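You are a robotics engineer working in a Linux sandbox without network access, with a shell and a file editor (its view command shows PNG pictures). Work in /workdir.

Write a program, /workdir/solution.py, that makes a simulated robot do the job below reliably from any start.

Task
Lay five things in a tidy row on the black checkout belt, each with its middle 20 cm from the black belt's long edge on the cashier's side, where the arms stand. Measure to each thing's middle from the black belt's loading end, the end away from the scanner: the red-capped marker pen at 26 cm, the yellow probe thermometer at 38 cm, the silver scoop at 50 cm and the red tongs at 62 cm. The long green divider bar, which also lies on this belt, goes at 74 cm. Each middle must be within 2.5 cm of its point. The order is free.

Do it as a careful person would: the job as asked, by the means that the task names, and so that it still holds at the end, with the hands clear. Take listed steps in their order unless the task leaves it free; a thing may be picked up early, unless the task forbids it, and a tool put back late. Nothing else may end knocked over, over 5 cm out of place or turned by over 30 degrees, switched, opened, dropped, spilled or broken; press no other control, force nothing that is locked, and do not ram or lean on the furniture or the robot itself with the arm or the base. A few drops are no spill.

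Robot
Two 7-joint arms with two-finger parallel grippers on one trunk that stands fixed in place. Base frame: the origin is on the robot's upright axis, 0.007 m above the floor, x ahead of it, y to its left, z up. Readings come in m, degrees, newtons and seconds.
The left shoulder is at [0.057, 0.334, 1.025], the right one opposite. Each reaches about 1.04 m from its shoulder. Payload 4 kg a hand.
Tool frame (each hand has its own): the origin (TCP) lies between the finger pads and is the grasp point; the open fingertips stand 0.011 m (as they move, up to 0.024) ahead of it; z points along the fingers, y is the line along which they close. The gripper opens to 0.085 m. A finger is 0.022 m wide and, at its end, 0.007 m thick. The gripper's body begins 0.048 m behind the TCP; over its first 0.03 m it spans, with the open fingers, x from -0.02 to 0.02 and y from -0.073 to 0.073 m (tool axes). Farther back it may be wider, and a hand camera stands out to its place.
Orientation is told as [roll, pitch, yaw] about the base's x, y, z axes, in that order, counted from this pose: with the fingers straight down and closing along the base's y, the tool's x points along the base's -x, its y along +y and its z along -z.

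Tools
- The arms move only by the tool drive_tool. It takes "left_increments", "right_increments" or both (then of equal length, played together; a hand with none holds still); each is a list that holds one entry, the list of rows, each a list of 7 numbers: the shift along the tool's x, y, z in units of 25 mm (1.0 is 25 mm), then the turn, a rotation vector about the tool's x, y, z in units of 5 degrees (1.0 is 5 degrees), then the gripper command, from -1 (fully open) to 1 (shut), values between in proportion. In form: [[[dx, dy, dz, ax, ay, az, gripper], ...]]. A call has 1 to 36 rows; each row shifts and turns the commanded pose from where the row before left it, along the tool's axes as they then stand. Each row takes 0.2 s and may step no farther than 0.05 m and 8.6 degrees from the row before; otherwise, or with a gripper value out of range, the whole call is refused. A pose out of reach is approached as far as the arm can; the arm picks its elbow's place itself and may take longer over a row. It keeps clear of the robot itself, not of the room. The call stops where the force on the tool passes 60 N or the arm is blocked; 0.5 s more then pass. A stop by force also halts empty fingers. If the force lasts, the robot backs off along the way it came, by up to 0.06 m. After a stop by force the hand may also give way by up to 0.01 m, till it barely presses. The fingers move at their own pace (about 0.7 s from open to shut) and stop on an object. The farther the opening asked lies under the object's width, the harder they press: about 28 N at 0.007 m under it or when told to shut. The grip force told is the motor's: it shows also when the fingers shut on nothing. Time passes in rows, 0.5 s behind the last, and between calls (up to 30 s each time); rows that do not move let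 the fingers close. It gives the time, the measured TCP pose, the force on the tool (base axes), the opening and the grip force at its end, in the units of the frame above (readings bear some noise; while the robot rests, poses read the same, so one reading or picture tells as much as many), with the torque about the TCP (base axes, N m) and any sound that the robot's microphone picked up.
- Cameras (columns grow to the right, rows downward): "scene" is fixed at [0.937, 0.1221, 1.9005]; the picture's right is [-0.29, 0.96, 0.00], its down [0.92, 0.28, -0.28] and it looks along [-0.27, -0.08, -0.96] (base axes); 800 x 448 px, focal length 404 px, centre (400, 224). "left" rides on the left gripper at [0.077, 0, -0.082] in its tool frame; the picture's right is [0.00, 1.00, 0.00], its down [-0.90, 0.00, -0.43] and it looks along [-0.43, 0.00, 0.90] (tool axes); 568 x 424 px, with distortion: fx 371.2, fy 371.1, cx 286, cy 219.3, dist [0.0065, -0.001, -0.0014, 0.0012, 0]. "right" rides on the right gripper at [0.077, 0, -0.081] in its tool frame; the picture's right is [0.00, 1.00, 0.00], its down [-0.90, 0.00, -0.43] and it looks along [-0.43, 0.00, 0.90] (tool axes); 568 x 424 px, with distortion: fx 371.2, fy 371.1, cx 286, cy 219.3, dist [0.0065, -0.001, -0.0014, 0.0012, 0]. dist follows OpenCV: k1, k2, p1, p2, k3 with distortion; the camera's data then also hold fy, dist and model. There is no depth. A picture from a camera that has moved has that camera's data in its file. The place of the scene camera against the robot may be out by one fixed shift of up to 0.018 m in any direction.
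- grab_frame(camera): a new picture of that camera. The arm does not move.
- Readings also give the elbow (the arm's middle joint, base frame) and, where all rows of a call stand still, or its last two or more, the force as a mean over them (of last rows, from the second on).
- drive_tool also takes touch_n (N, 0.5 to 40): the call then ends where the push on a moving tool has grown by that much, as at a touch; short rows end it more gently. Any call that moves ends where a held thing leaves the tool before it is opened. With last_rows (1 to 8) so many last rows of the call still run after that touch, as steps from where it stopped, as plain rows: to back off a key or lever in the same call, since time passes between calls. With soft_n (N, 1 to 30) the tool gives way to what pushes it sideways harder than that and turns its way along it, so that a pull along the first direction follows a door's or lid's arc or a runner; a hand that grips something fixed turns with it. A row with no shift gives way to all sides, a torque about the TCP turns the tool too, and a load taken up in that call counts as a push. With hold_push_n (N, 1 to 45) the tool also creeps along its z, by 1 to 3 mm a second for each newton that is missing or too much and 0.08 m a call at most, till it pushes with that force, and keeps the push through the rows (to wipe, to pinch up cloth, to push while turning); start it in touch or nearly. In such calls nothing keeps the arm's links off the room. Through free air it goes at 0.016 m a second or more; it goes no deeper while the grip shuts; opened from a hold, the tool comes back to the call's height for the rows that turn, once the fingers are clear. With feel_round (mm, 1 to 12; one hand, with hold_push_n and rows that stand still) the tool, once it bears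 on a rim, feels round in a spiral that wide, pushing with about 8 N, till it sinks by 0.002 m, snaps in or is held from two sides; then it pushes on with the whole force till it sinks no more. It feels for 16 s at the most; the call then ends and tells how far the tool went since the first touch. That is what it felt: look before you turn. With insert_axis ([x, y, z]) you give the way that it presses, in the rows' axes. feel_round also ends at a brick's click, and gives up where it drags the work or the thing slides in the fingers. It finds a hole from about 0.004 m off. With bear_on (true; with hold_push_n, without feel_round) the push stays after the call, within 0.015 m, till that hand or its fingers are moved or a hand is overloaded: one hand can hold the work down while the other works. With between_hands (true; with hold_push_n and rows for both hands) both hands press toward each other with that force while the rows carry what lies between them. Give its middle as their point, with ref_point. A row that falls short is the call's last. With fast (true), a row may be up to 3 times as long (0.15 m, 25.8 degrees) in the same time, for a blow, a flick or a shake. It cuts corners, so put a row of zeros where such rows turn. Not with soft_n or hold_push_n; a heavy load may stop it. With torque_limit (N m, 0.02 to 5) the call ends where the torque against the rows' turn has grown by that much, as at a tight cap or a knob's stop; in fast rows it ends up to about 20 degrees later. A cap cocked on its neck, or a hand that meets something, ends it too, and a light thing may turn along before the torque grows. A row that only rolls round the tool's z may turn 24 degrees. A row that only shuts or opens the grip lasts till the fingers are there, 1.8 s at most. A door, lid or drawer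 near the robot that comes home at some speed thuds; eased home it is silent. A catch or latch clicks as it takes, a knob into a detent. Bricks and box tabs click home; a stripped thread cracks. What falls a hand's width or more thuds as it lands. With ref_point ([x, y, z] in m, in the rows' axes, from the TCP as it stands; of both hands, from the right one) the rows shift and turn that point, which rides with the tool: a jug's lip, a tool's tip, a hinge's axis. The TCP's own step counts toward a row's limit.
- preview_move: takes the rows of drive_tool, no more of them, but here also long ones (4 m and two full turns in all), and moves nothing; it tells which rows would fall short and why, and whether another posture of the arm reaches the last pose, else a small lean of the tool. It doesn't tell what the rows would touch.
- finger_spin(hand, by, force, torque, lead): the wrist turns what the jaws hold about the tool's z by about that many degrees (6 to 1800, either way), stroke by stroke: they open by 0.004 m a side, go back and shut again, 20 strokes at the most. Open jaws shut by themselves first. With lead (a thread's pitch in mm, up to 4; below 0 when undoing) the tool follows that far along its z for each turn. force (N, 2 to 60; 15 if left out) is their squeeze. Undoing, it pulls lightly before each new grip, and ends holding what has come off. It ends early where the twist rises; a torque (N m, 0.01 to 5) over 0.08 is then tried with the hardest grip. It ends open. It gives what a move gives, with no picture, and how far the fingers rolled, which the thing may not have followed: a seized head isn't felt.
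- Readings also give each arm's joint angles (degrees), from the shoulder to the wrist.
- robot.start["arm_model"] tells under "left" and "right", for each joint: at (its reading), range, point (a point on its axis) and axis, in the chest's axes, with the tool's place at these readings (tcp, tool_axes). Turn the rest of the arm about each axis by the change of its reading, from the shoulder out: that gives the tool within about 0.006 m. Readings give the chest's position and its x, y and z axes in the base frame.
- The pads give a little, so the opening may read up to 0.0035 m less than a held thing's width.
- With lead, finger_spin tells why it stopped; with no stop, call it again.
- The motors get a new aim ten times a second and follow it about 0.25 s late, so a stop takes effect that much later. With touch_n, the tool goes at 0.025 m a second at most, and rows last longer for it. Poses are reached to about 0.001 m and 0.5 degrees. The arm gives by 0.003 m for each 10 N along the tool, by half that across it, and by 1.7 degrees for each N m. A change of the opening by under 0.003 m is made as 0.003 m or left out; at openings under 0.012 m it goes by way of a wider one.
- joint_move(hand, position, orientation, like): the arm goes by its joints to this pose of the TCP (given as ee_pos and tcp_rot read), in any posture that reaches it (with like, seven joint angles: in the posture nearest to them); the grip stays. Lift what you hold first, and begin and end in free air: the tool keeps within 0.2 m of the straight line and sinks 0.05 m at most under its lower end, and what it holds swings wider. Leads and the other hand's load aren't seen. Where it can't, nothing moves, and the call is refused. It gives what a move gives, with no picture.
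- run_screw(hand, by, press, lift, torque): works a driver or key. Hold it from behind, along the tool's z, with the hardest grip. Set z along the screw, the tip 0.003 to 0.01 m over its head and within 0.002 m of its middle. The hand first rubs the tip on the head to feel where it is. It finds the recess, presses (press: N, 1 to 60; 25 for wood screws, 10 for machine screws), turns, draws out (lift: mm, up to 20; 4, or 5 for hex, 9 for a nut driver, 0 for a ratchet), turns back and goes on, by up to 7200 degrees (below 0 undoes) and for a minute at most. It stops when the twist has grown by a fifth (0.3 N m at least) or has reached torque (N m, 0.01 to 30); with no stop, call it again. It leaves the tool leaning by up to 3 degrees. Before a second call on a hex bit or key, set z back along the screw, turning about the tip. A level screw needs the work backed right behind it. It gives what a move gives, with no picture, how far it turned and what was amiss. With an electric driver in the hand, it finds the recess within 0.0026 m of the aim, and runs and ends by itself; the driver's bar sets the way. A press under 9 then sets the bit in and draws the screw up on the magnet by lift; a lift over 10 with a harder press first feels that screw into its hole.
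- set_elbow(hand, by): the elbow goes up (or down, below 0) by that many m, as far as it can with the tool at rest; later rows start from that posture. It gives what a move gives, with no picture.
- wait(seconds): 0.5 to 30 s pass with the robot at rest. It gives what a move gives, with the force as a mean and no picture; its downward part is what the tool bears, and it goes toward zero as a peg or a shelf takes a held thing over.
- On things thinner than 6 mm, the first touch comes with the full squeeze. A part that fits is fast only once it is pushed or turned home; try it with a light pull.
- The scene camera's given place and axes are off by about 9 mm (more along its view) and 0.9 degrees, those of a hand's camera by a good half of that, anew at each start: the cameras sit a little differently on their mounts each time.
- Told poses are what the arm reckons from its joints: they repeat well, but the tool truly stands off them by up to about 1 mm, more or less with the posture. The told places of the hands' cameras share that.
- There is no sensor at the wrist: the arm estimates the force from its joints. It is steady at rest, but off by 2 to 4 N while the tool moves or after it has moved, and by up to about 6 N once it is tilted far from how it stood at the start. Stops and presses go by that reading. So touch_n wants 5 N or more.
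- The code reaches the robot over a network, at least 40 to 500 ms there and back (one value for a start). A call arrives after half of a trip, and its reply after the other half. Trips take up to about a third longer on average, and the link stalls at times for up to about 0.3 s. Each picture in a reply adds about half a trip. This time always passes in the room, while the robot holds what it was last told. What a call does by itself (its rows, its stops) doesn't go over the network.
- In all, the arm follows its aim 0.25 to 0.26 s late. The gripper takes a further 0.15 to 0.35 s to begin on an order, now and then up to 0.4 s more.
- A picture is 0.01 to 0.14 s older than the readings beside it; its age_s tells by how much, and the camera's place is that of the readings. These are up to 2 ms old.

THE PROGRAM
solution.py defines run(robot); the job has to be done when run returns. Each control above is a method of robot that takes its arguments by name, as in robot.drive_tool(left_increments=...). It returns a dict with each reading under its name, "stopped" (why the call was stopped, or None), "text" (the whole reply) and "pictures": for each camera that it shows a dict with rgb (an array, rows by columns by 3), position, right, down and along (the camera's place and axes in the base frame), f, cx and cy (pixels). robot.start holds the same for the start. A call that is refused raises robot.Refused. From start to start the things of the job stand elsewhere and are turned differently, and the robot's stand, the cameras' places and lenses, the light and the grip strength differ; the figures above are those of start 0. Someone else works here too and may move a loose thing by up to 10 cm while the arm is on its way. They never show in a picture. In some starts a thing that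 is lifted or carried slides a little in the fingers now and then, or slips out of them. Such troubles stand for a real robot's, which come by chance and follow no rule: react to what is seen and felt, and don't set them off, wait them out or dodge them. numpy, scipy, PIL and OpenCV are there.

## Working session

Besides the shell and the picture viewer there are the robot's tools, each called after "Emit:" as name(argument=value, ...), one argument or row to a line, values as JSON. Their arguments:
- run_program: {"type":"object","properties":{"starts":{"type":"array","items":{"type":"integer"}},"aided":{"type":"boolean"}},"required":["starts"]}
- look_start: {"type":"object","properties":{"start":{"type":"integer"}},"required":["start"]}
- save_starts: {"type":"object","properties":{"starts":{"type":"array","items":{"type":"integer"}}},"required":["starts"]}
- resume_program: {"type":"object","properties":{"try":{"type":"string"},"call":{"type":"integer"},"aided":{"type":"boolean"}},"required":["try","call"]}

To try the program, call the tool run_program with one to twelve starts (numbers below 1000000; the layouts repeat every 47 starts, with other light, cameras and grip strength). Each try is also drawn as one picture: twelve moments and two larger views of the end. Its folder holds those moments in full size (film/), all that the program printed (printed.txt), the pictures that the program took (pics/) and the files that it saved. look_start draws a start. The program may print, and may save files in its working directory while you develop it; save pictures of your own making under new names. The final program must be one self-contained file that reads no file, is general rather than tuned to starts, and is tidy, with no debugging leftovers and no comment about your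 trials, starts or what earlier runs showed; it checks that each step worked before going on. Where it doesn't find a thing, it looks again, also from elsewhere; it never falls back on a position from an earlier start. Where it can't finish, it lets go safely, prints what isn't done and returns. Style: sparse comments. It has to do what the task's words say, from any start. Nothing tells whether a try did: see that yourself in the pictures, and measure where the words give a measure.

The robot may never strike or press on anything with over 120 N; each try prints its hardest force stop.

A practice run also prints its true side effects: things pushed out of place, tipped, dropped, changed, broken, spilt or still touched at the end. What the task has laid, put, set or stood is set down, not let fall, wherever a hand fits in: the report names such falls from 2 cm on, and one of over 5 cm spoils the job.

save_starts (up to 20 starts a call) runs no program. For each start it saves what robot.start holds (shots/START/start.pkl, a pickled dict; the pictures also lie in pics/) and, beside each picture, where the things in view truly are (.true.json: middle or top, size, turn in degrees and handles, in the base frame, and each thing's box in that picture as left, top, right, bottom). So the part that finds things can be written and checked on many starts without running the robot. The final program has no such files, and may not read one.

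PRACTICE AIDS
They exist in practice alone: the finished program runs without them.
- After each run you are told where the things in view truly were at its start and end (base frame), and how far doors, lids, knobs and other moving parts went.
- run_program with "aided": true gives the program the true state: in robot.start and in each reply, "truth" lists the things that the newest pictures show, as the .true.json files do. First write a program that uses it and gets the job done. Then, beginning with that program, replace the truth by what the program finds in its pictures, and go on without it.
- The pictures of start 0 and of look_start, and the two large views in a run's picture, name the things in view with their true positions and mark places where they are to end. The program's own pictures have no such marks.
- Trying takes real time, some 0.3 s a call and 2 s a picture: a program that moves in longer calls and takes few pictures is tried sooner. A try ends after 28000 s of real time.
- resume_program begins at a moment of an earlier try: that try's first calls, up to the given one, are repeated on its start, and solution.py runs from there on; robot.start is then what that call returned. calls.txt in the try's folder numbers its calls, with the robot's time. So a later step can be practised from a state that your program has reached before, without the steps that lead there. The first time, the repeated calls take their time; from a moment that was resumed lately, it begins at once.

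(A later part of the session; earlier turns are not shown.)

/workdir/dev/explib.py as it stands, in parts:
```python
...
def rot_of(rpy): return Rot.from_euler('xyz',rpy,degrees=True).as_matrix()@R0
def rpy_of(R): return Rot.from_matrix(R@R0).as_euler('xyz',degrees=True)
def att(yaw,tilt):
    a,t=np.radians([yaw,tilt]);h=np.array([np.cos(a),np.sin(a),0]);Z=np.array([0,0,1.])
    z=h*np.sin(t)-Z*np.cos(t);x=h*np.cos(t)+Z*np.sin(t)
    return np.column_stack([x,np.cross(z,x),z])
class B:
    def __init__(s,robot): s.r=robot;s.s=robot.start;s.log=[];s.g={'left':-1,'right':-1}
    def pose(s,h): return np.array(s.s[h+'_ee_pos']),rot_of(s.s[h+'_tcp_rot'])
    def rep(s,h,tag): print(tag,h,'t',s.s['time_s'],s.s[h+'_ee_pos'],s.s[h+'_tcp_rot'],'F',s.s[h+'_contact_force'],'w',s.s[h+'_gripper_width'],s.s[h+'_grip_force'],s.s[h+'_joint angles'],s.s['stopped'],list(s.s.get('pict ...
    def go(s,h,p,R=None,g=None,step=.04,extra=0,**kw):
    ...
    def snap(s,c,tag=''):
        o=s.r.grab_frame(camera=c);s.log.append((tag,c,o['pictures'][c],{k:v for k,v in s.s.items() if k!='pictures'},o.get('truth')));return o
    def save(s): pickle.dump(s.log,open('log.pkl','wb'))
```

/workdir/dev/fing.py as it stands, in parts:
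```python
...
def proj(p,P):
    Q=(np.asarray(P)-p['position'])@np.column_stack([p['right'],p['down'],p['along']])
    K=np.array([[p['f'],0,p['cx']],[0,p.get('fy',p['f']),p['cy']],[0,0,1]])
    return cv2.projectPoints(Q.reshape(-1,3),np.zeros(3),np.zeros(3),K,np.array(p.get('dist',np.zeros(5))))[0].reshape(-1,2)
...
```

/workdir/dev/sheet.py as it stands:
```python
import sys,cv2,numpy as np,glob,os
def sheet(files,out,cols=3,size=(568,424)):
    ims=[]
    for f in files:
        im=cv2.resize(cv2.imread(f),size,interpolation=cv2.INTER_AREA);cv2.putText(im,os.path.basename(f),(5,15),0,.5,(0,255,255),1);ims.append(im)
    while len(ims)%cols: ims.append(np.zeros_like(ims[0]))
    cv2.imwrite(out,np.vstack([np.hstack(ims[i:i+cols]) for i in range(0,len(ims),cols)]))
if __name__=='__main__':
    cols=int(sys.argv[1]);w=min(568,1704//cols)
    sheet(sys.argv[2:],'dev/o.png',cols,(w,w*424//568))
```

View /workdir/dev/o.png

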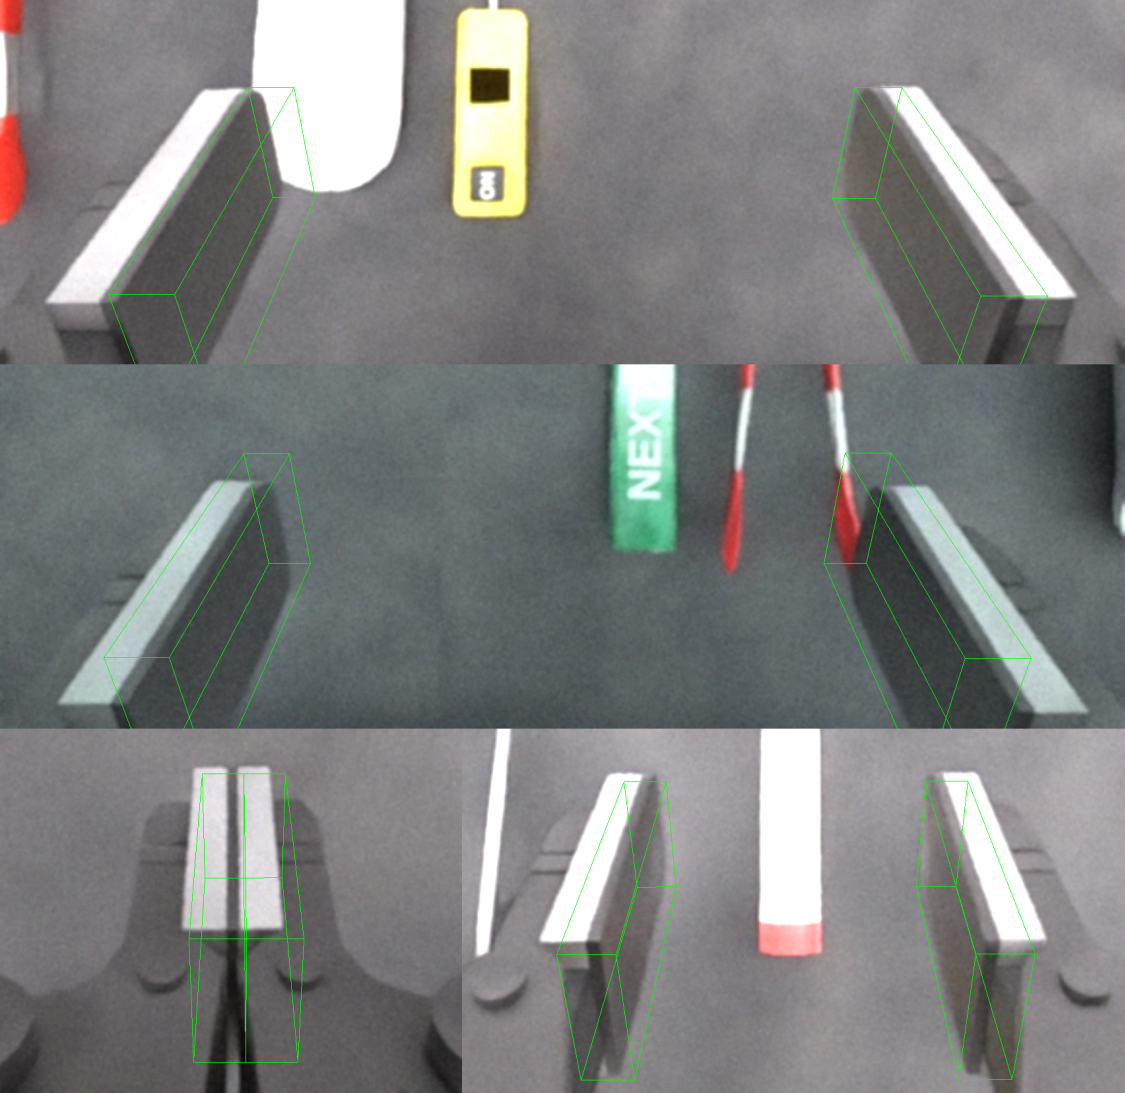

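```bash
cd /workdir; cat > dev/fing2.py <<'E'
import pickle,numpy as np,cv2,sys,glob,itertools
from scipy.ndimage import map_coordinates
from scipy.optimize import minimize
sys.path.insert(0,'dev')
from explib import *
np.set_printoptions(precision=2,suppress=True,linewidth=200)
def pix(p,Q):
    x,y=Q[...,0]/Q[...,2],Q[...,1]/Q[...,2];k1,k2,p1,p2,k3=p['dist'];r=x*x+y*y;g=1+k1*r+k2*r*r
    return np.stack([p['cx']+p['f']*(x*g+2*p1*x*y+p2*(r+2*x*x)),p['cy']+p['fy']*(y*g+p1*(r+2*y*y)+2*p2*x*y)],-1)
def edges(w,e,y0=.0012,y1=.0072,ln=.0375):
    P=[];N=[]
    for s in(1,-1):
        for z in np.linspace(e-ln+.002,e-.002,12):
            P+=[[.011,s*(w+y0),z],[.011,s*(w+y1),z]];N+=[[0,s,0],[0,-s,0]]
        for y in np.linspace(y0+.001,y1-.001,6):
            P+=[[.011,s*(w+y),e],[.011,s*(w+y),e-ln]];N+=[[0,0,-2],[0,0,1]]
    return np.array(P),np.array(N,float)
res=[];tiles=[]
for f in sorted(glob.glob('shots/*/start.pkl')):
    d=pickle.load(open(f,'rb'))
    for c in('left','right'):
        p=d['pictures'][c];T=np.array(d[c+'_ee_pos']);R=rot_of(d[c+'_tcp_rot'])
        t=(p['position']-T)@R;A=R.T@np.column_stack([p['right'],p['down'],p['along']])
        g=np.log(p['rgb'].astype('f4').mean(2)+10)
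        P,N=edges(d[c+'_gripper_width']/2,.011)
        inner=np.isclose(np.abs(P[:,1]),np.abs(P[:,1]).min())|np.isclose(P[:,2],P[:,2].min())
        def score(x,G,h,P=P):
            x=np.atleast_2d(x);M=A@Rot.from_rotvec(np.radians(x[:,3:6])).as_matrix()
            v=[]
            for s in(1,-1):
                U=pix(p,(P+s*h*N-t-x[:,None,:3]/1000)@M);v.append(map_coordinates(G,[U[...,1],U[...,0]],order=1,mode='nearest'))
            D=v[0]-v[1];return np.tanh(np.where(inner,D,np.abs(D))/.4).mean(1)
        X=np.array([[*k,0,0,0] for k in itertools.product(np.arange(-10,10.1,1),repeat=3)])
        G=cv2.GaussianBlur(g,(0,0),1.5);x=X[score(X,G,.001).argmax()]
        G=cv2.GaussianBlur(g,(0,0),1.2)
        r=minimize(lambda x:-score(x,G,.0004,edges(d[c+'_gripper_width']/2,.011,.0012+x[6]/1000,.0072-x[6]/1000,.0375+x[7]/1000)[0])[0]+.002*(x[3:6]**2).sum(),[*x,0,0],method='Powell')
        res.append([c=='left',*r.x,-r.fun])
res=np.array(res);print(res[:12])
for k in(0,1):
    r=res[res[:,0]==k];print(r.mean(0),r.std(0),r.min(0),r.max(0),sep='\n')
E
python3 dev/fing2.py
```

```text
[[ 1.   -2.6  -0.17  8.66 -0.03 -0.1  -0.51  0.41 -0.57  0.61]
 [ 0.   -5.7   0.94  7.49 -0.08  0.05  0.36  0.39 -2.89  0.74]
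 [ 1.    4.79  1.1  -3.27 -0.14  0.01  0.07  0.45 -0.09  0.63]
 [ 0.   -4.29 -1.85 -4.98 -0.03  0.03  0.43  0.42 -3.11  0.66]
 [ 1.   -7.64 -0.09  6.24  0.03  0.02  0.2   0.47 -0.08  0.66]
 [ 0.    4.04  0.55 -5.52 -0.14 -0.02  0.05  0.43 -3.59  0.73]
 [ 1.   -0.42  1.77  3.94 -0.1   0.02 -0.35  0.45 -3.37  0.73]
 [ 0.   -1.29  1.28  6.02 -0.13  0.   -0.38  0.46 -2.91  0.77]
 [ 1.    4.55  7.75 -0.86 -0.05  0.04  0.14  0.43  0.15  0.63]
 [ 0.    1.89 -0.02 -4.64  0.08  0.03  0.12  0.42 -0.24  0.64]
 [ 1.   -3.09 -4.79 11.06 -0.16 -0.11 -0.56  0.43  1.57  0.59]
 [ 0.    2.31 -1.05  0.9   0.2  -0.14 -0.08  0.42 -2.89  0.72]]
[ 0.    0.75  0.22  0.25 -0.02  0.01  0.05  0.45 -2.37  0.71]
[0.   3.91 2.95 5.2  0.17 0.22 0.3  0.11 1.45 0.06]
[  0.    -8.81  -8.38 -11.02  -0.29  -1.1   -0.58   0.31  -7.65   0.53]
[ 0.   10.11  7.43 11.25  0.49  0.89  0.99  1.23  0.88  0.82]
[ 1.   -0.6  -0.01  2.87  0.    0.05 -0.    0.44 -2.13  0.69]
[0.   3.92 2.86 5.35 0.23 0.26 0.35 0.03 1.28 0.06]
[  1.    -9.93  -8.15 -14.53  -0.69  -0.98  -0.66   0.33  -3.7    0.49]
[ 1.    7.34  7.75 12.59  0.75  1.24  0.71  0.48  1.57  0.79]
```

```bash
cd /workdir; python3 - <<'E'
import json,numpy as np
g=[]
for s in range(47):
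    t={x['name']:x for x in json.load(open(f'shots/{s}/pics/000_scene.true.json'))['things']}
    a=np.radians(t['lane six belt']['yaw']+90);u=np.array([-np.sin(a),np.cos(a),0])
    U=[np.array(t[n]['centre'])@u for n in['marker pen','probe thermometer','flour scoop','tongs','divider bar']]
    g.append(np.diff(U))
g=np.array(g)
for k in range(4): print([(int(i),round(float(g[i,k]),3)) for i in np.argsort(g[:,k])[:6]])
E
cat dev/explib.py > solution.py; cat >> solution.py <<'E'
class C(B):
    cmd={}
    def pose(s,h): return s.cmd.get(h) or B.pose(s,h)
    def rep(s,h,tag):
        if s.s['stopped'] or 'v' in tag: print(tag,h,'t',s.s['time_s'],s.s[h+'_ee_pos'],'F',s.s[h+'_contact_force'],'w',s.s[h+'_gripper_width'],s.s[h+'_grip_force'],s.s['stopped'])
    def go(s,h,p,R=None,**k):
        R=s.pose(h)[1] if R is None else R
        o=B.go(s,h,p,R,**k);s.cmd[h]=None if o['stopped'] else (np.array(p,float),R)
        a,Q=B.pose(s,h);s.err.append([*(a-p)*1000,*np.degrees(Rot.from_matrix(Q@R.T).as_rotvec())]) if not o['stopped'] else 0
    def tr(s,n,tag):
        t=[t for t in s.s['truth'] if t['name']==n]
        if t: print('   ',tag,n,t[0]['centre'],t[0]['yaw'],t[0]['tilt'],t[0].get('handles'),t[0]['foot_top_z'])
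def ext(w): return .011+np.sqrt(.0575**2-(w/2-.0057)**2)-.044
def run(robot):
    b=C(robot);b.err=[]
    T={t['name']:t for t in robot.start['truth']}
    v=np.array([np.cos(.03),np.sin(.03),0]);u=np.array([-v[1],v[0],0]);Z=np.array([0,0,1.])
    G=lambda w:float(np.clip(1-2*w/.085,-1,1))
    def move(h,n,c,a,bb,w,wo,zc,tilt,yaw,d):
        R=att(yaw,tilt);t=np.radians(tilt)
        p=np.array(c)+a*v+bb*u;p[2]=.878+zc+ext(w)*np.cos(t)+.011*np.sin(t)
        b.go(h,p+.1*Z-.06*v,R,g=G(wo));b.snap(h)
        b.go(h,p+.03*Z);b.go(h,p,step=.005,touch_n=8);b.tr(n,'before')
        b.go(h,b.pose(h)[0],g=1,extra=5);b.rep(h,'v closed');b.tr(n,'closed')
        b.go(h,p+.035*Z,step=.012);b.rep(h,'v lifted');b.tr(n,'lifted')
        b.go(h,p+.035*Z+d,step=.025);b.snap(h);b.tr(n,'carried')
        b.go(h,p+d-.004*Z,step=.003,touch_n=6);b.rep(h,'v down');print((p+d));b.tr(n,'down')
        w0=b.s[h+'_gripper_width']
        b.s=robot.drive_tool(**{h+'_increments':[[[0]*6+[G(x)] for x in np.linspace(w0+.003,wo,5)]]});b.rep(h,'v open');b.g[h]=G(wo);b.tr(n,'open')
        b.go(h,p+d+.05*Z,step=.02);b.go(h,p+d+.12*Z-.05*v);b.snap(h);b.tr(n,'left')
    try:
        for h in ('left','right'):
            b.s=robot.joint_move(hand=h,position=[.55,.35 if h=='left' else -.35,1.2],orientation=[float(x) for x in rpy_of(att(0,25))],like=[0,10,0,75,0,70,0]);b.rep(h,'v jm');print(b.s[h+'_joint angles'])
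        b.go('right',[.72,-.06,.98],att(70,75));b.snap('right')
        b.go('right',[.7,-.1,1.05],att(2,40))
        move('right','marker pen',T['marker pen']['centre'],0,0,.017,.032,.002,42,2,np.array([-.09,-.175,0]))
        move('right','probe thermometer',T['probe thermometer']['centre'],-.035,0,.038,.055,.003,25,2,np.array([0,-.14,0]))
        move('right','flour scoop',T['flour scoop']['centre'],.045,0,.015,.04,.012,48,2,np.array([-.024,-.103,0]))
        move('right','flour scoop',np.array(T['flour scoop']['centre'])+[-.024,-.103,0],-.02,0,.075,.085,.01,40,2,np.array([.0,.0,0]))
        b.go('right',[.55,-.35,1.2])
        b.go('left',[.72,.40,.99],att(-60,70));b.snap('left')
        b.go('left',[.7,.3,1.05],att(2,40))
        move('left','tongs',T['tongs']['centre'],.02,.014,.02,.07,.004,30,-5,np.array([-.03,-.18,0]))
        move('left','divider bar',T['divider bar']['centre'],0,0,.034,.055,.006,30,2,np.array([-.092,-.152,0]))
        e=np.array(b.err);print(e.mean(0).round(2),e.std(0).round(2),np.abs(e).max(0).round(2));print(e[::4].round(1))
    finally: b.save()
E
```

```text
[(5, 0.032), (29, 0.043), (17, 0.043), (13, 0.046), (4, 0.047), (26, 0.048)]
[(2, 0.069), (39, 0.071), (34, 0.074), (30, 0.075), (25, 0.078), (19, 0.08)]
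[(25, 0.074), (42, 0.074), (7, 0.083), (2, 0.084), (18, 0.087), (14, 0.091)]
[(27, 0.071), (46, 0.072), (33, 0.077), (31, 0.093), (0, 0.095), (9, 0.098)]
```

Emit:
run_program(
  starts=[0],
  aided=true,
)

```text
start 0: the program ran to its end; ended at 167 s after 87 calls; force stops 0; side effects: none; picture: runs/007_start0/film.png
truly, at the start (base frame, m): marker pen middle [0.853, -0.094, 0.887], turned 2.0 degrees; lane six belt top [0.802, 0.292, 0.878], turned -88.0 degrees; probe thermometer middle [0.765, -0.01, 0.888], turned 2.0 degrees; flour scoop middle [0.78, 0.074, 0.899], turned 2.0 degrees; tongs middle [0.783, 0.266, 0.893], turned -178.0 degrees; divider bar middle [0.841, 0.363, 0.895], turned 2.0 degrees; thermometer key middle [0.678, -0.012, 0.902], slid to -0.0 (shut 0.0, open 0.004)
truly, at the end (base frame, m): marker pen middle [0.763, -0.268, 0.887], turned 2.0 degrees; lane six belt top [0.802, 0.292, 0.878], turned -88.0 degrees; probe thermometer middle [0.765, -0.151, 0.888], turned 1.0 degrees; flour scoop middle [0.757, -0.03, 0.899], turned 1.0 degrees; tongs middle [0.749, 0.092, 0.893], turned 169.0 degrees; divider bar middle [0.749, 0.211, 0.895], turned 2.0 degrees; thermometer key middle [0.678, -0.153, 0.902], slid to -0.0 (shut 0.0, open 0.004)
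truly, parts that move: thermometer key slides from 0 (shut) to 4 (open) mm: -0 at the start, -0 to -0 on the way, -0 at the end
n the row's line, as far along as the tool got
v down left t 136.8 [0.7736, 0.1006, 0.9107] F [-1.8, -2.0, -1.3] w 0.013 26.7 stopped in row 14 (left hand): the force on the tool changed by as much as was asked; the commanded pose now lies on the row's line, as far along as the tool got
[0.77257106 0.10059361 0.90857819]
    down tongs [0.754, 0.104, 0.893] 168.0 0 [[0.788, 0.112, 0.893]] [0.878, 0.909]
v open left t 140.2 [0.7731, 0.1007, 0.9108] F [-0.8, -1.6, -2.1] w 0.0706 0.1 None
    open tongs [0.749, 0.092, 0.893] 169.0 0 [[0.783, 0.1, 0.893]] [0.878, 0.908]
    left tongs [0.749, 0.092, 0.893] 169.0 0 [[0.783, 0.1, 0.893]] [0.878, 0.908]
    before divider bar [0.841, 0.363, 0.895] 2.0 0 None [0.878, 0.912]
v closed left t 154.1 [0.8407, 0.3631, 0.9096] F [-0.5, -0.7, -0.2] w 0.0338 27.6 None
    closed divider bar [0.841, 0.363, 0.895] 2.0 0 None [0.878, 0.912]
v lifted left t 155.4 [0.8406, 0.3638, 0.944] F [-0.2, -1.0, -2.7] w 0.0338 27.7 None
    lifted divider bar [0.84, 0.364, 0.93] 2.0 0 None [0.912, 0.947]
    carried divider bar [0.749, 0.211, 0.931] 2.0 0 None [0.914, 0.948]
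go [0.749  0.211  0.9057] left t 161.9 [0.7494, 0.2111, 0.9097] F [0.3, -1.5, 0.1] w 0.0338 27.6 stopped in row 14 (left hand): the force on the tool changed by as much as was asked; the commanded pose now lies on the row's line, as far along as the tool got
v down left t 161.9 [0.7494, 0.2111, 0.9097] F [0.3, -1.5, 0.1] w 0.0338 27.6 stopped in row 14 (left hand): the force on the tool changed by as much as was asked; the commanded pose now lies on the row's line, as far along as the tool got
[0.749      0.211      0.90974656]
    down divider bar [0.749, 0.211, 0.895] 2.0 0 None [0.878, 0.912]
v open left t 164.1 [0.7494, 0.2111, 0.9095] F [0.7, -1.3, -1.4] w 0.0554 0.0 None
    open divider bar [0.749, 0.211, 0.895] 2.0 0 None [0.878, 0.912]
    left divider bar [0.749, 0.211, 0.895] 2.0 0 None [0.878, 0.912]
[-0.08  0.21  0.36  0.07 -0.06  0.02] [0.54 0.76 0.99 0.18 0.15 0.09] [1.4  2.   2.8  0.39 0.4  0.3 ]
[[ 0.   1.3  2.8  0.3 -0.  -0. ]
 [ 0.6  1.7  1.9  0.4 -0.2 -0.1]
 [ 0.4 -0.3  0.4 -0.   0.   0.1]
 [-0.2 -1.1  1.3  0.  -0.2  0.1]
 [ 0.2 -0.1  0.6  0.   0.   0. ]
 [ 0.  -0.  -0.2 -0.2 -0.  -0.1]
 [-0.4  0.3 -0.4 -0.1 -0.   0. ]
 [-1.1 -0.  -0.4  0.1  0.1  0.1]
 [-0.3  0.2  0.3 -0.1 -0.  -0.1]
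 [ 0.6  0.6 -1.2  0.2 -0.2  0.1]
 [ 0.7 -0.7  2.1  0.1 -0.3  0.3]
 [ 0.   0.1 -0.6 -0.  -0.1  0. ]
 [-0.3  0.1 -0.1  0.2  0.1 -0. ]
 [-0.4  0.5  0.4  0.  -0.1  0.1]]
```

```bash
cd /workdir; grep -v "^go" runs/007_start0/printed.txt | cut -c1-125 | sed -n '1,4p;6,10p;12,13p;20,24p;30,68p'; python3 dev/sheet.py 5 $(ls runs/007_start0/pics/*.png | grep -v 000_)
```

```text
v jm left t 8.5 [0.5499, 0.3495, 1.2001] F [-1.2, -1.2, -1.6] w 0.0853 0.0 None
[-7.8, 6.7, -5.2, 76.4, -0.7, 72.0, 3.1]
v jm right t 16.5 [0.5496, -0.35, 1.1999] F [1.9, 1.2, -0.9] w 0.0853 0.0 None
[0.8, 6.4, 4.6, 76.7, -1.8, 72.0, 3.8]
v closed right t 33.8 [0.8535, -0.0921, 0.9075] F [2.0, 0.6, 1.0] w 0.0169 28.1 None
    closed marker pen [0.853, -0.093, 0.887] 2.0 2 None [0.878, 0.897]
v lifted right t 35.1 [0.8526, -0.092, 0.9428] F [0.6, 0.5, -1.5] w 0.0169 27.7 None
    lifted marker pen [0.852, -0.093, 0.923] 2.0 2 None [0.913, 0.932]
    carried marker pen [0.764, -0.268, 0.92] 2.0 2 None [0.91, 0.929]
[ 0.763      -0.269       0.90551679]
    down marker pen [0.763, -0.268, 0.887] 2.0 2 None [0.878, 0.897]
v lifted right t 58.5 [0.7294, -0.0124, 0.9422] F [0.8, -0.2, -2.4] w 0.0382 28.0 None
    lifted probe thermometer [0.765, -0.012, 0.923] 1.0 0 None [0.913, 0.933]
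    carried probe thermometer [0.765, -0.151, 0.923] 1.0 0 None [0.913, 0.933]
v down right t 64.3 [0.7298, -0.1519, 0.9075] F [1.6, -0.1, 1.0] w 0.0382 27.5 stopped in row 14 (right hand): the force on t
[ 0.73001575 -0.15104984  0.90644012]
v closed right t 78.3 [0.8249, 0.0755, 0.9147] F [1.1, 1.1, 0.7] w 0.0202 28.5 None
    closed flour scoop [0.78, 0.073, 0.899] 1.0 1 [[0.845, 0.076, 0.903]] [0.877, 0.92]
v lifted right t 79.7 [0.8247, 0.0749, 0.9493] F [2.2, 0.3, -2.4] w 0.0191 27.2 None
    lifted flour scoop [0.782, 0.071, 0.92] 3.0 12 [[0.845, 0.075, 0.937]] [0.877, 0.963]
    carried flour scoop [0.759, -0.029, 0.919] 0.0 12 [[0.822, -0.028, 0.936]] [0.875, 0.964]
v down right t 85.6 [0.802, -0.0278, 0.915] F [2.3, -0.1, -0.4] w 0.0187 27.6 stopped in row 14 (right hand): the force on th
[ 0.80097975 -0.0276502   0.91454944]
    down flour scoop [0.758, -0.029, 0.901] 0.0 9 [[0.824, -0.028, 0.9]] [0.867, 0.935]
v open right t 87.3 [0.8016, -0.0277, 0.9155] F [1.8, 0.3, 0.0] w 0.0396 0.0 None
    open flour scoop [0.757, -0.032, 0.899] 0.0 1 [[0.822, -0.031, 0.903]] [0.878, 0.92]
    left flour scoop [0.757, -0.033, 0.899] 0.0 0 [[0.822, -0.031, 0.903]] [0.878, 0.919]
    before flour scoop [0.757, -0.033, 0.899] 0.0 0 [[0.822, -0.031, 0.903]] [0.878, 0.919]
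v closed right t 98.3 [0.7349, -0.0296, 0.906] F [0.8, 0.3, -0.7] w 0.0745 27.3 None
    closed flour scoop [0.757, -0.03, 0.899] 1.0 2 [[0.822, -0.027, 0.903]] [0.877, 0.921]
v lifted right t 99.7 [0.735, -0.0292, 0.9414] F [1.2, 0.4, -3.2] w 0.0745 27.3 None
    lifted flour scoop [0.757, -0.03, 0.934] 1.0 2 [[0.822, -0.027, 0.938]] [0.912, 0.956]
    carried flour scoop [0.757, -0.03, 0.934] 1.0 2 [[0.822, -0.027, 0.938]] [0.912, 0.956]
v down right t 104.8 [0.735, -0.0296, 0.9058] F [0.7, 1.2, -0.9] w 0.0742 26.6 stopped in row 14 (right hand): the force on t
[ 0.736009   -0.02959991  0.90648952]
    down flour scoop [0.757, -0.03, 0.899] 1.0 2 [[0.822, -0.027, 0.903]] [0.877, 0.921]
v open right t 107.5 [0.735, -0.0296, 0.9058] F [0.9, 1.1, -1.4] w 0.0853 0.1 None
    open flour scoop [0.757, -0.03, 0.899] 1.0 0 [[0.822, -0.028, 0.903]] [0.878, 0.919]
    left flour scoop [0.757, -0.03, 0.899] 1.0 0 [[0.822, -0.028, 0.903]] [0.878, 0.919]
    before tongs [0.783, 0.266, 0.893] -178.0 0 [[0.815, 0.282, 0.893]] [0.878, 0.908]
v closed left t 129.1 [0.8033, 0.2799, 0.9107] F [-0.4, -2.8, 1.1] w 0.013 26.1 None
    closed tongs [0.783, 0.283, 0.893] 169.0 1 [[0.817, 0.291, 0.893]] [0.878, 0.909]
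v lifted left t 130.4 [0.8026, 0.281, 0.9443] F [-0.6, -0.7, -3.4] w 0.013 26.7 None
    lifted tongs [0.782, 0.284, 0.927] 168.0 1 [[0.816, 0.292, 0.927]] [0.912, 0.942]
    carried tongs [0.753, 0.105, 0.927] 168.0 1 [[0.787, 0.113, 0.927]] [0.912, 0.942]
v down left t 136.8 [0.7736, 0.1006, 0.9107] F [-1.8, -2.0, -1.3] w 0.013 26.7 stopped in row 14 (left hand): the force on th
[0.77257106 0.10059361 0.90857819]
    down tongs [0.754, 0.104, 0.893] 168.0 0 [[0.788, 0.112, 0.893]] [0.878, 0.909]
v open left t 140.2 [0.7731, 0.1007, 0.9108] F [-0.8, -1.6, -2.1] w 0.0706 0.1 None
    open tongs [0.749, 0.092, 0.893] 169.0 0 [[0.783, 0.1, 0.893]] [0.878, 0.908]
    left tongs [0.749, 0.092, 0.893] 169.0 0 [[0.783, 0.1, 0.893]] [0.878, 0.908]
    before divider bar [0.841, 0.363, 0.895] 2.0 0 None [0.878, 0.912]
v closed left t 154.1 [0.8407, 0.3631, 0.9096] F [-0.5, -0.7, -0.2] w 0.0338 27.6 None
    closed divider bar [0.841, 0.363, 0.895] 2.0 0 None [0.878, 0.912]
v lifted left t 155.4 [0.8406, 0.3638, 0.944] F [-0.2, -1.0, -2.7] w 0.0338 27.7 None
```

View /workdir/dev/o.png

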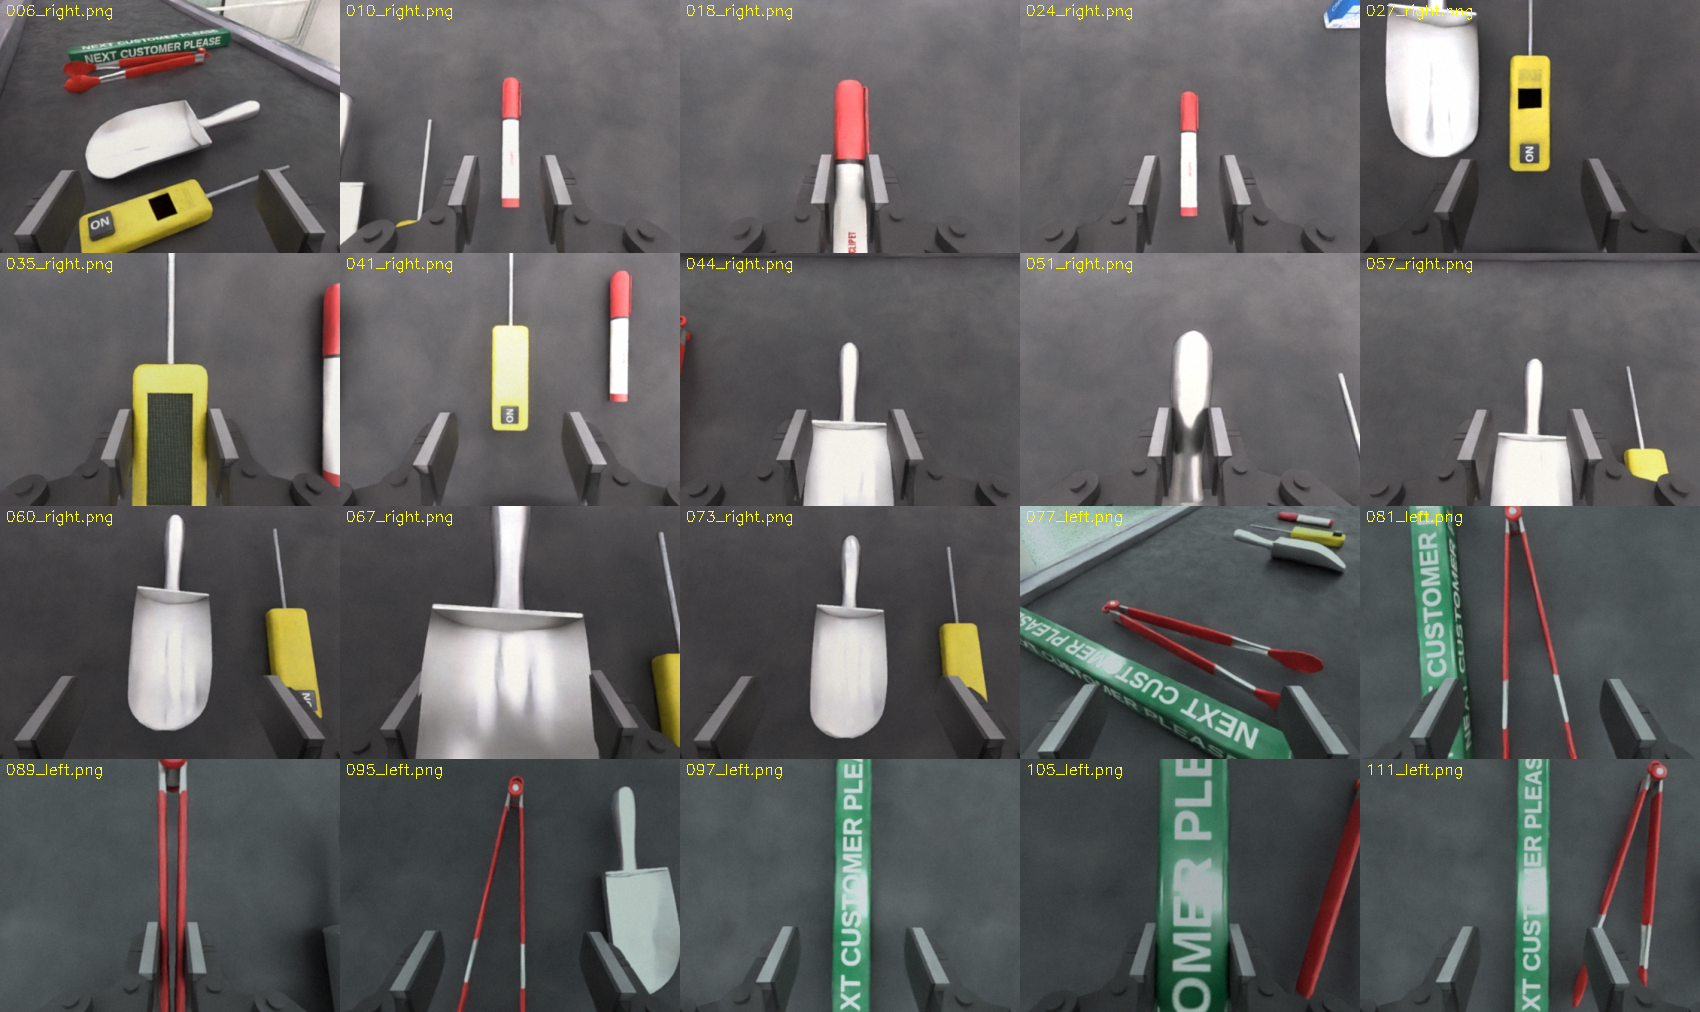

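```bash
cd /workdir; mkdir -p src; cat > src/a_head.py <<'E'
"""Lays five things in a row on the checkout belt.

The scene camera gives the belt's rough course. The hand cameras, calibrated on their own
finger pads, find its edge, its loading end and the things; a touch gives its height.
"""
import itertools
from dataclasses import dataclass, replace

import cv2
import numpy as np
from scipy.ndimage import map_coordinates, uniform_filter1d
from scipy.optimize import minimize
from scipy.spatial import ConvexHull
from scipy.spatial.transform import Rotation

UP = np.array([0.0, 0.0, 1.0])
FINGERS_DOWN = np.diag([-1.0, 1.0, -1.0])
FULL_OPEN = 0.085
PAD_HALF = 0.011
PAD_LENGTH = 0.0375

BELT_WIDTH = 0.51
BELT_LENGTH = 1.64
COUNTER_HEIGHT = 0.885  # only to aim the first looks
ROW_FROM_EDGE = 0.20


class Trouble(Exception):
    """A step did not work."""


# ---------------------------------------------------------------- geometry

def heading(yaw):
    return np.array([np.cos(yaw), np.sin(yaw), 0.0])


def yaw_of(direction):
    return np.arctan2(direction[1], direction[0])


def wrap(angle, period=2 * np.pi):
    return (angle + period / 2) % period - period / 2


def about_up(yaw):
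    return np.column_stack([heading(yaw), heading(yaw + np.pi / 2), UP])


def attitude(yaw, tilt):
    """Tool axes with the fingers leaning out along yaw and the camera on top."""
    z = heading(yaw) * np.sin(tilt) - UP * np.cos(tilt)
    x = heading(yaw) * np.cos(tilt) + UP * np.sin(tilt)
    return np.column_stack([x, np.cross(z, x), z])


def tip_ahead(opening):
    """How far the fingertips, which swing on links, stand ahead of the TCP."""
    return np.sqrt(0.0575 ** 2 - (opening / 2 - 0.0057) ** 2) - 0.033


def lattice(xs, ys, zs):
    return np.array(list(itertools.product(xs, ys, zs)), float)


def ring(x, radius, z, span=180):
    turn = np.radians(np.linspace(-span, span, 13))
    return np.column_stack([np.full(13, x), radius * np.sin(turn), z - radius * np.cos(turn)])


def rod(z, *stations):
    return np.vstack([ring(x, radius, z) for x, radius in stations])


def finger_blocks(opening):
    """Convex blocks, in the tool frame, that enclose the pads and their links."""
    inner, tip = opening / 2, tip_ahead(opening)
    pad = lattice([-PAD_HALF, PAD_HALF], [inner, inner + 0.007], [tip, tip - PAD_LENGTH])
    back = np.vstack([lattice([-0.007, 0.007], [inner + 0.004, inner + 0.014], [tip - 0.006]),
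                      lattice([-0.007, 0.007], [inner + 0.004, inner + 0.015], [tip - 0.040])])
    link = np.vstack([lattice([-0.012, 0.012], [inner + 0.002, inner + 0.016], [tip - 0.040]),
                      lattice([-0.018, 0.018], [inner + 0.002, inner + 0.030], [tip - 0.047]),
                      lattice([-0.020, 0.020], [0.008, 0.064 + 0.2 * inner], [-0.060])])
    return [block * [1, side, 1] for side in (1, -1) for block in (pad, back, link)]


E
cat > src/c_view.py <<'E'
# ---------------------------------------------------------------- pictures

def ramp(value, low, high):
    return np.clip((value - low) / (high - low), 0, 1).astype(np.float32)


def blur(image, sigma):
    return cv2.GaussianBlur(image, (0, 0), sigma)


def fill_hull(image, pixels, value):
    hull = cv2.convexHull(np.round(np.clip(pixels, -4000, 4000) * 16).astype(np.int32))
    cv2.fillConvexPoly(image, hull, value, cv2.LINE_8, 4)


def without_print(mask):
    """Closes the lettering, displays and glare within coloured patches."""
    solid = np.zeros_like(mask)
    outlines, _ = cv2.findContours((mask > 0.5).astype(np.uint8), cv2.RETR_EXTERNAL,
                                   cv2.CHAIN_APPROX_SIMPLE)
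    for outline in outlines:
        fill_hull(solid, outline[:, 0], 1.0)
    return np.maximum(mask, cv2.erode(solid, np.ones((3, 3))))


class View:
    """A picture with its camera; `seen` is 0 where the own fingers hide the room."""

    def __init__(self, picture):
        self.rgb = picture["rgb"].astype(np.float32)
        self.origin = np.array(picture["position"], float)
        self.axes = np.column_stack([picture["right"], picture["down"], picture["along"]])
        self.focal = np.array([picture["f"], picture.get("fy", picture["f"])])
        self.centre = np.array([picture["cx"], picture["cy"]])
        self.dist = picture.get("dist", np.zeros(5))
        self.shade = np.log(self.rgb.mean(axis=2) + 10)
        self.seen = np.ones_like(self.shade)
        self.masks = {}

    def lens(self, local):
        depth = np.maximum(local[..., 2], 1e-3)
        x, y = np.clip(local[..., 0] / depth, -3, 3), np.clip(local[..., 1] / depth, -3, 3)
        k1, k2, p1, p2, k3 = self.dist
        r = x * x + y * y
        gain = 1 + r * (k1 + r * (k2 + r * k3))
        bent = [x * gain + 2 * p1 * x * y + p2 * (r + 2 * x * x),
                y * gain + p1 * (r + 2 * y * y) + 2 * p2 * x * y]
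        return self.centre + self.focal * np.stack(bent, axis=-1)

    def pixels(self, points):
        return self.lens((points - self.origin) @ self.axes).astype(np.float32)

    def sample(self, image, grid):
        return cv2.remap(image, self.pixels(grid), None, cv2.INTER_LINEAR)

    def cast(self, points, height):
        """Where the rays through these points meet a level plane."""
        rays = points - self.origin
        return self.origin + rays * ((height - self.origin[2]) / np.minimum(rays[..., 2:], -1e-6))

    def hide(self, blocks):
        for block in blocks:
            fill_hull(self.seen, self.pixels(block), 0.0)
        self.seen = cv2.erode(self.seen, np.ones((7, 7)))

    def sort_colours(self, belt):
        """Soft masks of the things' colours, with the belt as the neutral grey."""
        rows, columns = np.indices(self.shade.shape)
        flat = (np.dstack([columns, rows]) - self.centre) / self.focal
        rays = np.dstack([flat, np.ones(rows.shape)]) @ self.axes.T
        inside = belt.margin(self.cast(self.origin + rays, belt.height + RAIL_HEIGHT))
        usable = self.seen * (inside > 0.002)
        if usable.sum() < 1000:
            raise Trouble("the belt is not in the picture")
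        grey = np.median(self.rgb[usable > 0], axis=0)
        r, g, b = np.moveaxis(blur(self.rgb, 0.7) / grey, 2, 0)
        top = np.maximum(np.maximum(r, g), b) + 0.2
        red = ramp((r - np.maximum(g, b)) / top, 0.12, 0.30) * ramp((r - 2 * g + b) / top, -0.1, 0.1)
        yellow = ramp((np.minimum(r, g) - b) / top, 0.13, 0.26) * (1 - red)
        green = ramp((g - r) / top, 0.12, 0.26) * ramp((g - b) / top, -0.02, 0.05)
        blue = ramp((b - r) / top, 0.2, 0.35) * ramp((b - g) / top, 0.05, 0.15)
        yellow, green, blue = (without_print(mask * usable) for mask in (yellow, green, blue))
        coloured = np.maximum.reduce([red, yellow, green, blue])
        pale = ramp(np.minimum(np.minimum(r, g), b), 1.3, 1.65) * (1 - coloured)
        self.masks = dict(red=red * usable, yellow=yellow * usable, green=green * usable,
                          blue=blue * usable, pale=pale * usable, usable=usable)


def pad_outline(opening):
    """Points on the outline of the pads' bright flanks, their inward normals, and
    whether the gripper itself (always darker) lies outside them."""
    inner, outer, tip = opening / 2 + 0.00165, opening / 2 + 0.00675, tip_ahead(opening)
    lengthwise = np.linspace(tip - PAD_LENGTH + 0.003, tip - 0.002, 12)
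    crosswise = np.linspace(inner + 0.001, outer - 0.001, 8)
    sides = [([inner], lengthwise, [0, 1, 0], 1), ([outer], lengthwise, [0, -1, 0], 0),
             (crosswise, [tip], [0, 0, -2], 0), (crosswise[::2], [tip - PAD_LENGTH], [0, 0, 1], 0)]
    half = np.array([[*point, *normal, dark] for ys, zs, normal, dark in sides
                     for point in lattice([PAD_HALF], ys, zs)])
    both = np.vstack([half, half * [1, -1, 1, 1, -1, 1, 1]])
    return both[:, :3], both[:, 3:6], both[:, 6] > 0


def fit_mount(shots, place, axes):
    """The hand camera's true place and axes in the tool frame, from (view, opening) pairs."""
    outlines = [pad_outline(opening) for _, opening in shots]
    shades = [blur(view.shade, 1.2) for view, _ in shots]

    def rolled(degrees):
        return axes @ about_up(np.radians(degrees))

    def contrast(shifts_mm, roll, gap):
        total = 0
        for (view, _), shade, (points, normals, dark) in zip(shots, shades, outlines):
            local = points - place - np.atleast_2d(shifts_mm)[:, None] / 1000
            pixels = view.lens(np.stack([local + gap * normals, local - gap * normals]) @ rolled(roll))
            inside, outside = map_coordinates(shade, [pixels[..., 1], pixels[..., 0]], order=1,
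                                              mode="nearest")
            step = np.where(dark, inside - outside, np.abs(inside - outside))
            total = total + np.tanh(step / 0.4).mean(axis=1)
        return total / len(shots)

    shifts = lattice(range(-15, 16), range(-13, 14), range(-20, 21, 2))
    rough = shifts[contrast(shifts, 0, 0.001).argmax()]
    best = minimize(lambda x: 0.004 * x[3] ** 2 - contrast(x[:3], x[3], 0.0004)[0], [*rough, 0],
                    method="Nelder-Mead",
                    options=dict(initial_simplex=[*rough, 0] + 0.8 * np.eye(5, 4), xatol=0.02))
    return place + best.x[:3] / 1000, rolled(best.x[3]), -best.fun


E
cat > dev/t1.py <<'E'
import pickle,sys,time
exec(open('src/a_head.py').read()+open('src/c_view.py').read())
sys.path.insert(0,'dev');from explib import rot_of
np.set_printoptions(precision=4,suppress=True,linewidth=200)
L=pickle.load(open('runs/006_start0/log.pkl','rb'))+pickle.load(open('runs/007_start0/log.pkl','rb'))
d=pickle.load(open('shots/0/start.pkl','rb'))
L+=[('',c,d['pictures'][c],d,None) for c in('left','right')]
nom={};M={}
for c in('left','right'):
    v=View(d['pictures'][c]);R=rot_of(d[c+'_tcp_rot']);nom[c]=((v.origin-d[c+'_ee_pos'])@R,R.T@v.axes)
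def fit(I):
    c=L[I[0]][1];return fit_mount([(View(L[i][2]),L[i][3][c+'_gripper_width']) for i in I],*nom[c])
def view(i):
    tag,c,p,s,t=L[i];v=View(p);R=rot_of(s[c+'_tcp_rot']);T=np.array(s[c+'_ee_pos'])
    v.origin=v.origin+R@(M[c][0]-nom[c][0]);v.axes=v.axes@nom[c][1].T@M[c][1];v.hide([T+b@R.T for b in finger_blocks(s[c+'_gripper_width'])]);return v
M['right']=fit([2,6]);M['left']=fit([3,4])
a=np.arctan2(.014,.48);V=heading(a);U=heading(a+np.pi/2);O=np.array([.756,-.029,.878])-.5*U-.2*V
if __name__=='__main__':
    for i in (0,1,2,5,6,8,9,12,15,3,4,25,27,28):
        t=time.time();m=fit([i]);c=L[i][1];print(i,c,L[i][3][c+'_gripper_width'],(m[0]-nom[c][0])*1000,round(np.degrees((nom[c][1].T@m[1])[1,0]),2),round(m[2],2),round(time.time()-t,2))
    tiles=[]
    for i,u0,v0 in((0,0,0),(1,0,0),(5,0,0),(-1,.4,0),(2,.4,.51),(4,1.4,.51),(4,1.64,.02),(4,1.64,.5)):
        v=view(i);print(i,(v.origin-O)@np.column_stack([U,V,UP]))
        uu,vv=np.meshgrid(np.arange(-.13,.07,.0005)+u0,np.arange(.07,-.13,-.0005)+v0)
        im=v.sample(v.rgb,O+uu[...,None]*U+vv[...,None]*V)[:400,:400,::-1].astype('u1').copy()
        for k in range(0,400,20): cv2.line(im,(k,0),(k,6 if k!=260 else 60),(0,255,0));cv2.line(im,(399,k),(393 if k!=140 else 340,k),(0,255,0))
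        tiles.append(im)
    cv2.imwrite('dev/o.png',np.vstack([np.hstack(tiles[:4]),np.hstack(tiles[4:])]))
E
python3 dev/t1.py
```

```text
0 right 0.0853 [-5.5925  0.9963  7.0601] 0.3 0.62 0.23
1 right 0.0853 [-5.7748  1.2642  6.6868] 0.61 0.66 0.22
2 right 0.0853 [-5.6385  0.9206  7.0367] 0.21 0.74 0.22
5 right 0.0853 [-5.6835  0.9321  7.3072] 0.21 0.68 0.22
6 right 0.0 [ 0.7894  0.879  -2.5281] -0.01 0.56 0.21
8 right 0.0425 [-5.5018  0.8639  7.0752] 0.21 0.71 0.3
9 right 0.0425 [-5.4747  0.8797  7.0297] 0.21 0.72 0.21
12 right 0.0324 [-5.814   0.8991  7.2003] 0.26 0.71 0.21
15 right 0.0547 [-5.847   0.8108  7.6447] 0.1 0.73 0.21
3 left 0.0853 [-2.588  -0.2765 10.8687] -0.45 0.69 0.22
4 left 0.0853 [-2.6042 -0.0258 11.147 ] -0.19 0.6 0.21
25 left 0.0706 [-2.2767 -0.2966 10.3952] -0.47 0.64 0.2
27 left 0.0706 [-2.344  -0.337  10.4574] -0.49 0.75 0.21
28 left 0.0551 [-2.7345 -0.3634 11.3492] -0.57 0.7 0.21
0 [0.184  0.018  0.4185]
1 [0.079  0.1758 0.4225]
5 [0.0833 0.0661 0.2174]
-1 [ 0.4156 -0.2756  0.3666]
2 [0.4788 0.1792 0.423 ]
4 [1.3126 0.053  0.4714]
4 [1.3126 0.053  0.4714]
4 [1.3126 0.053  0.4714]
```

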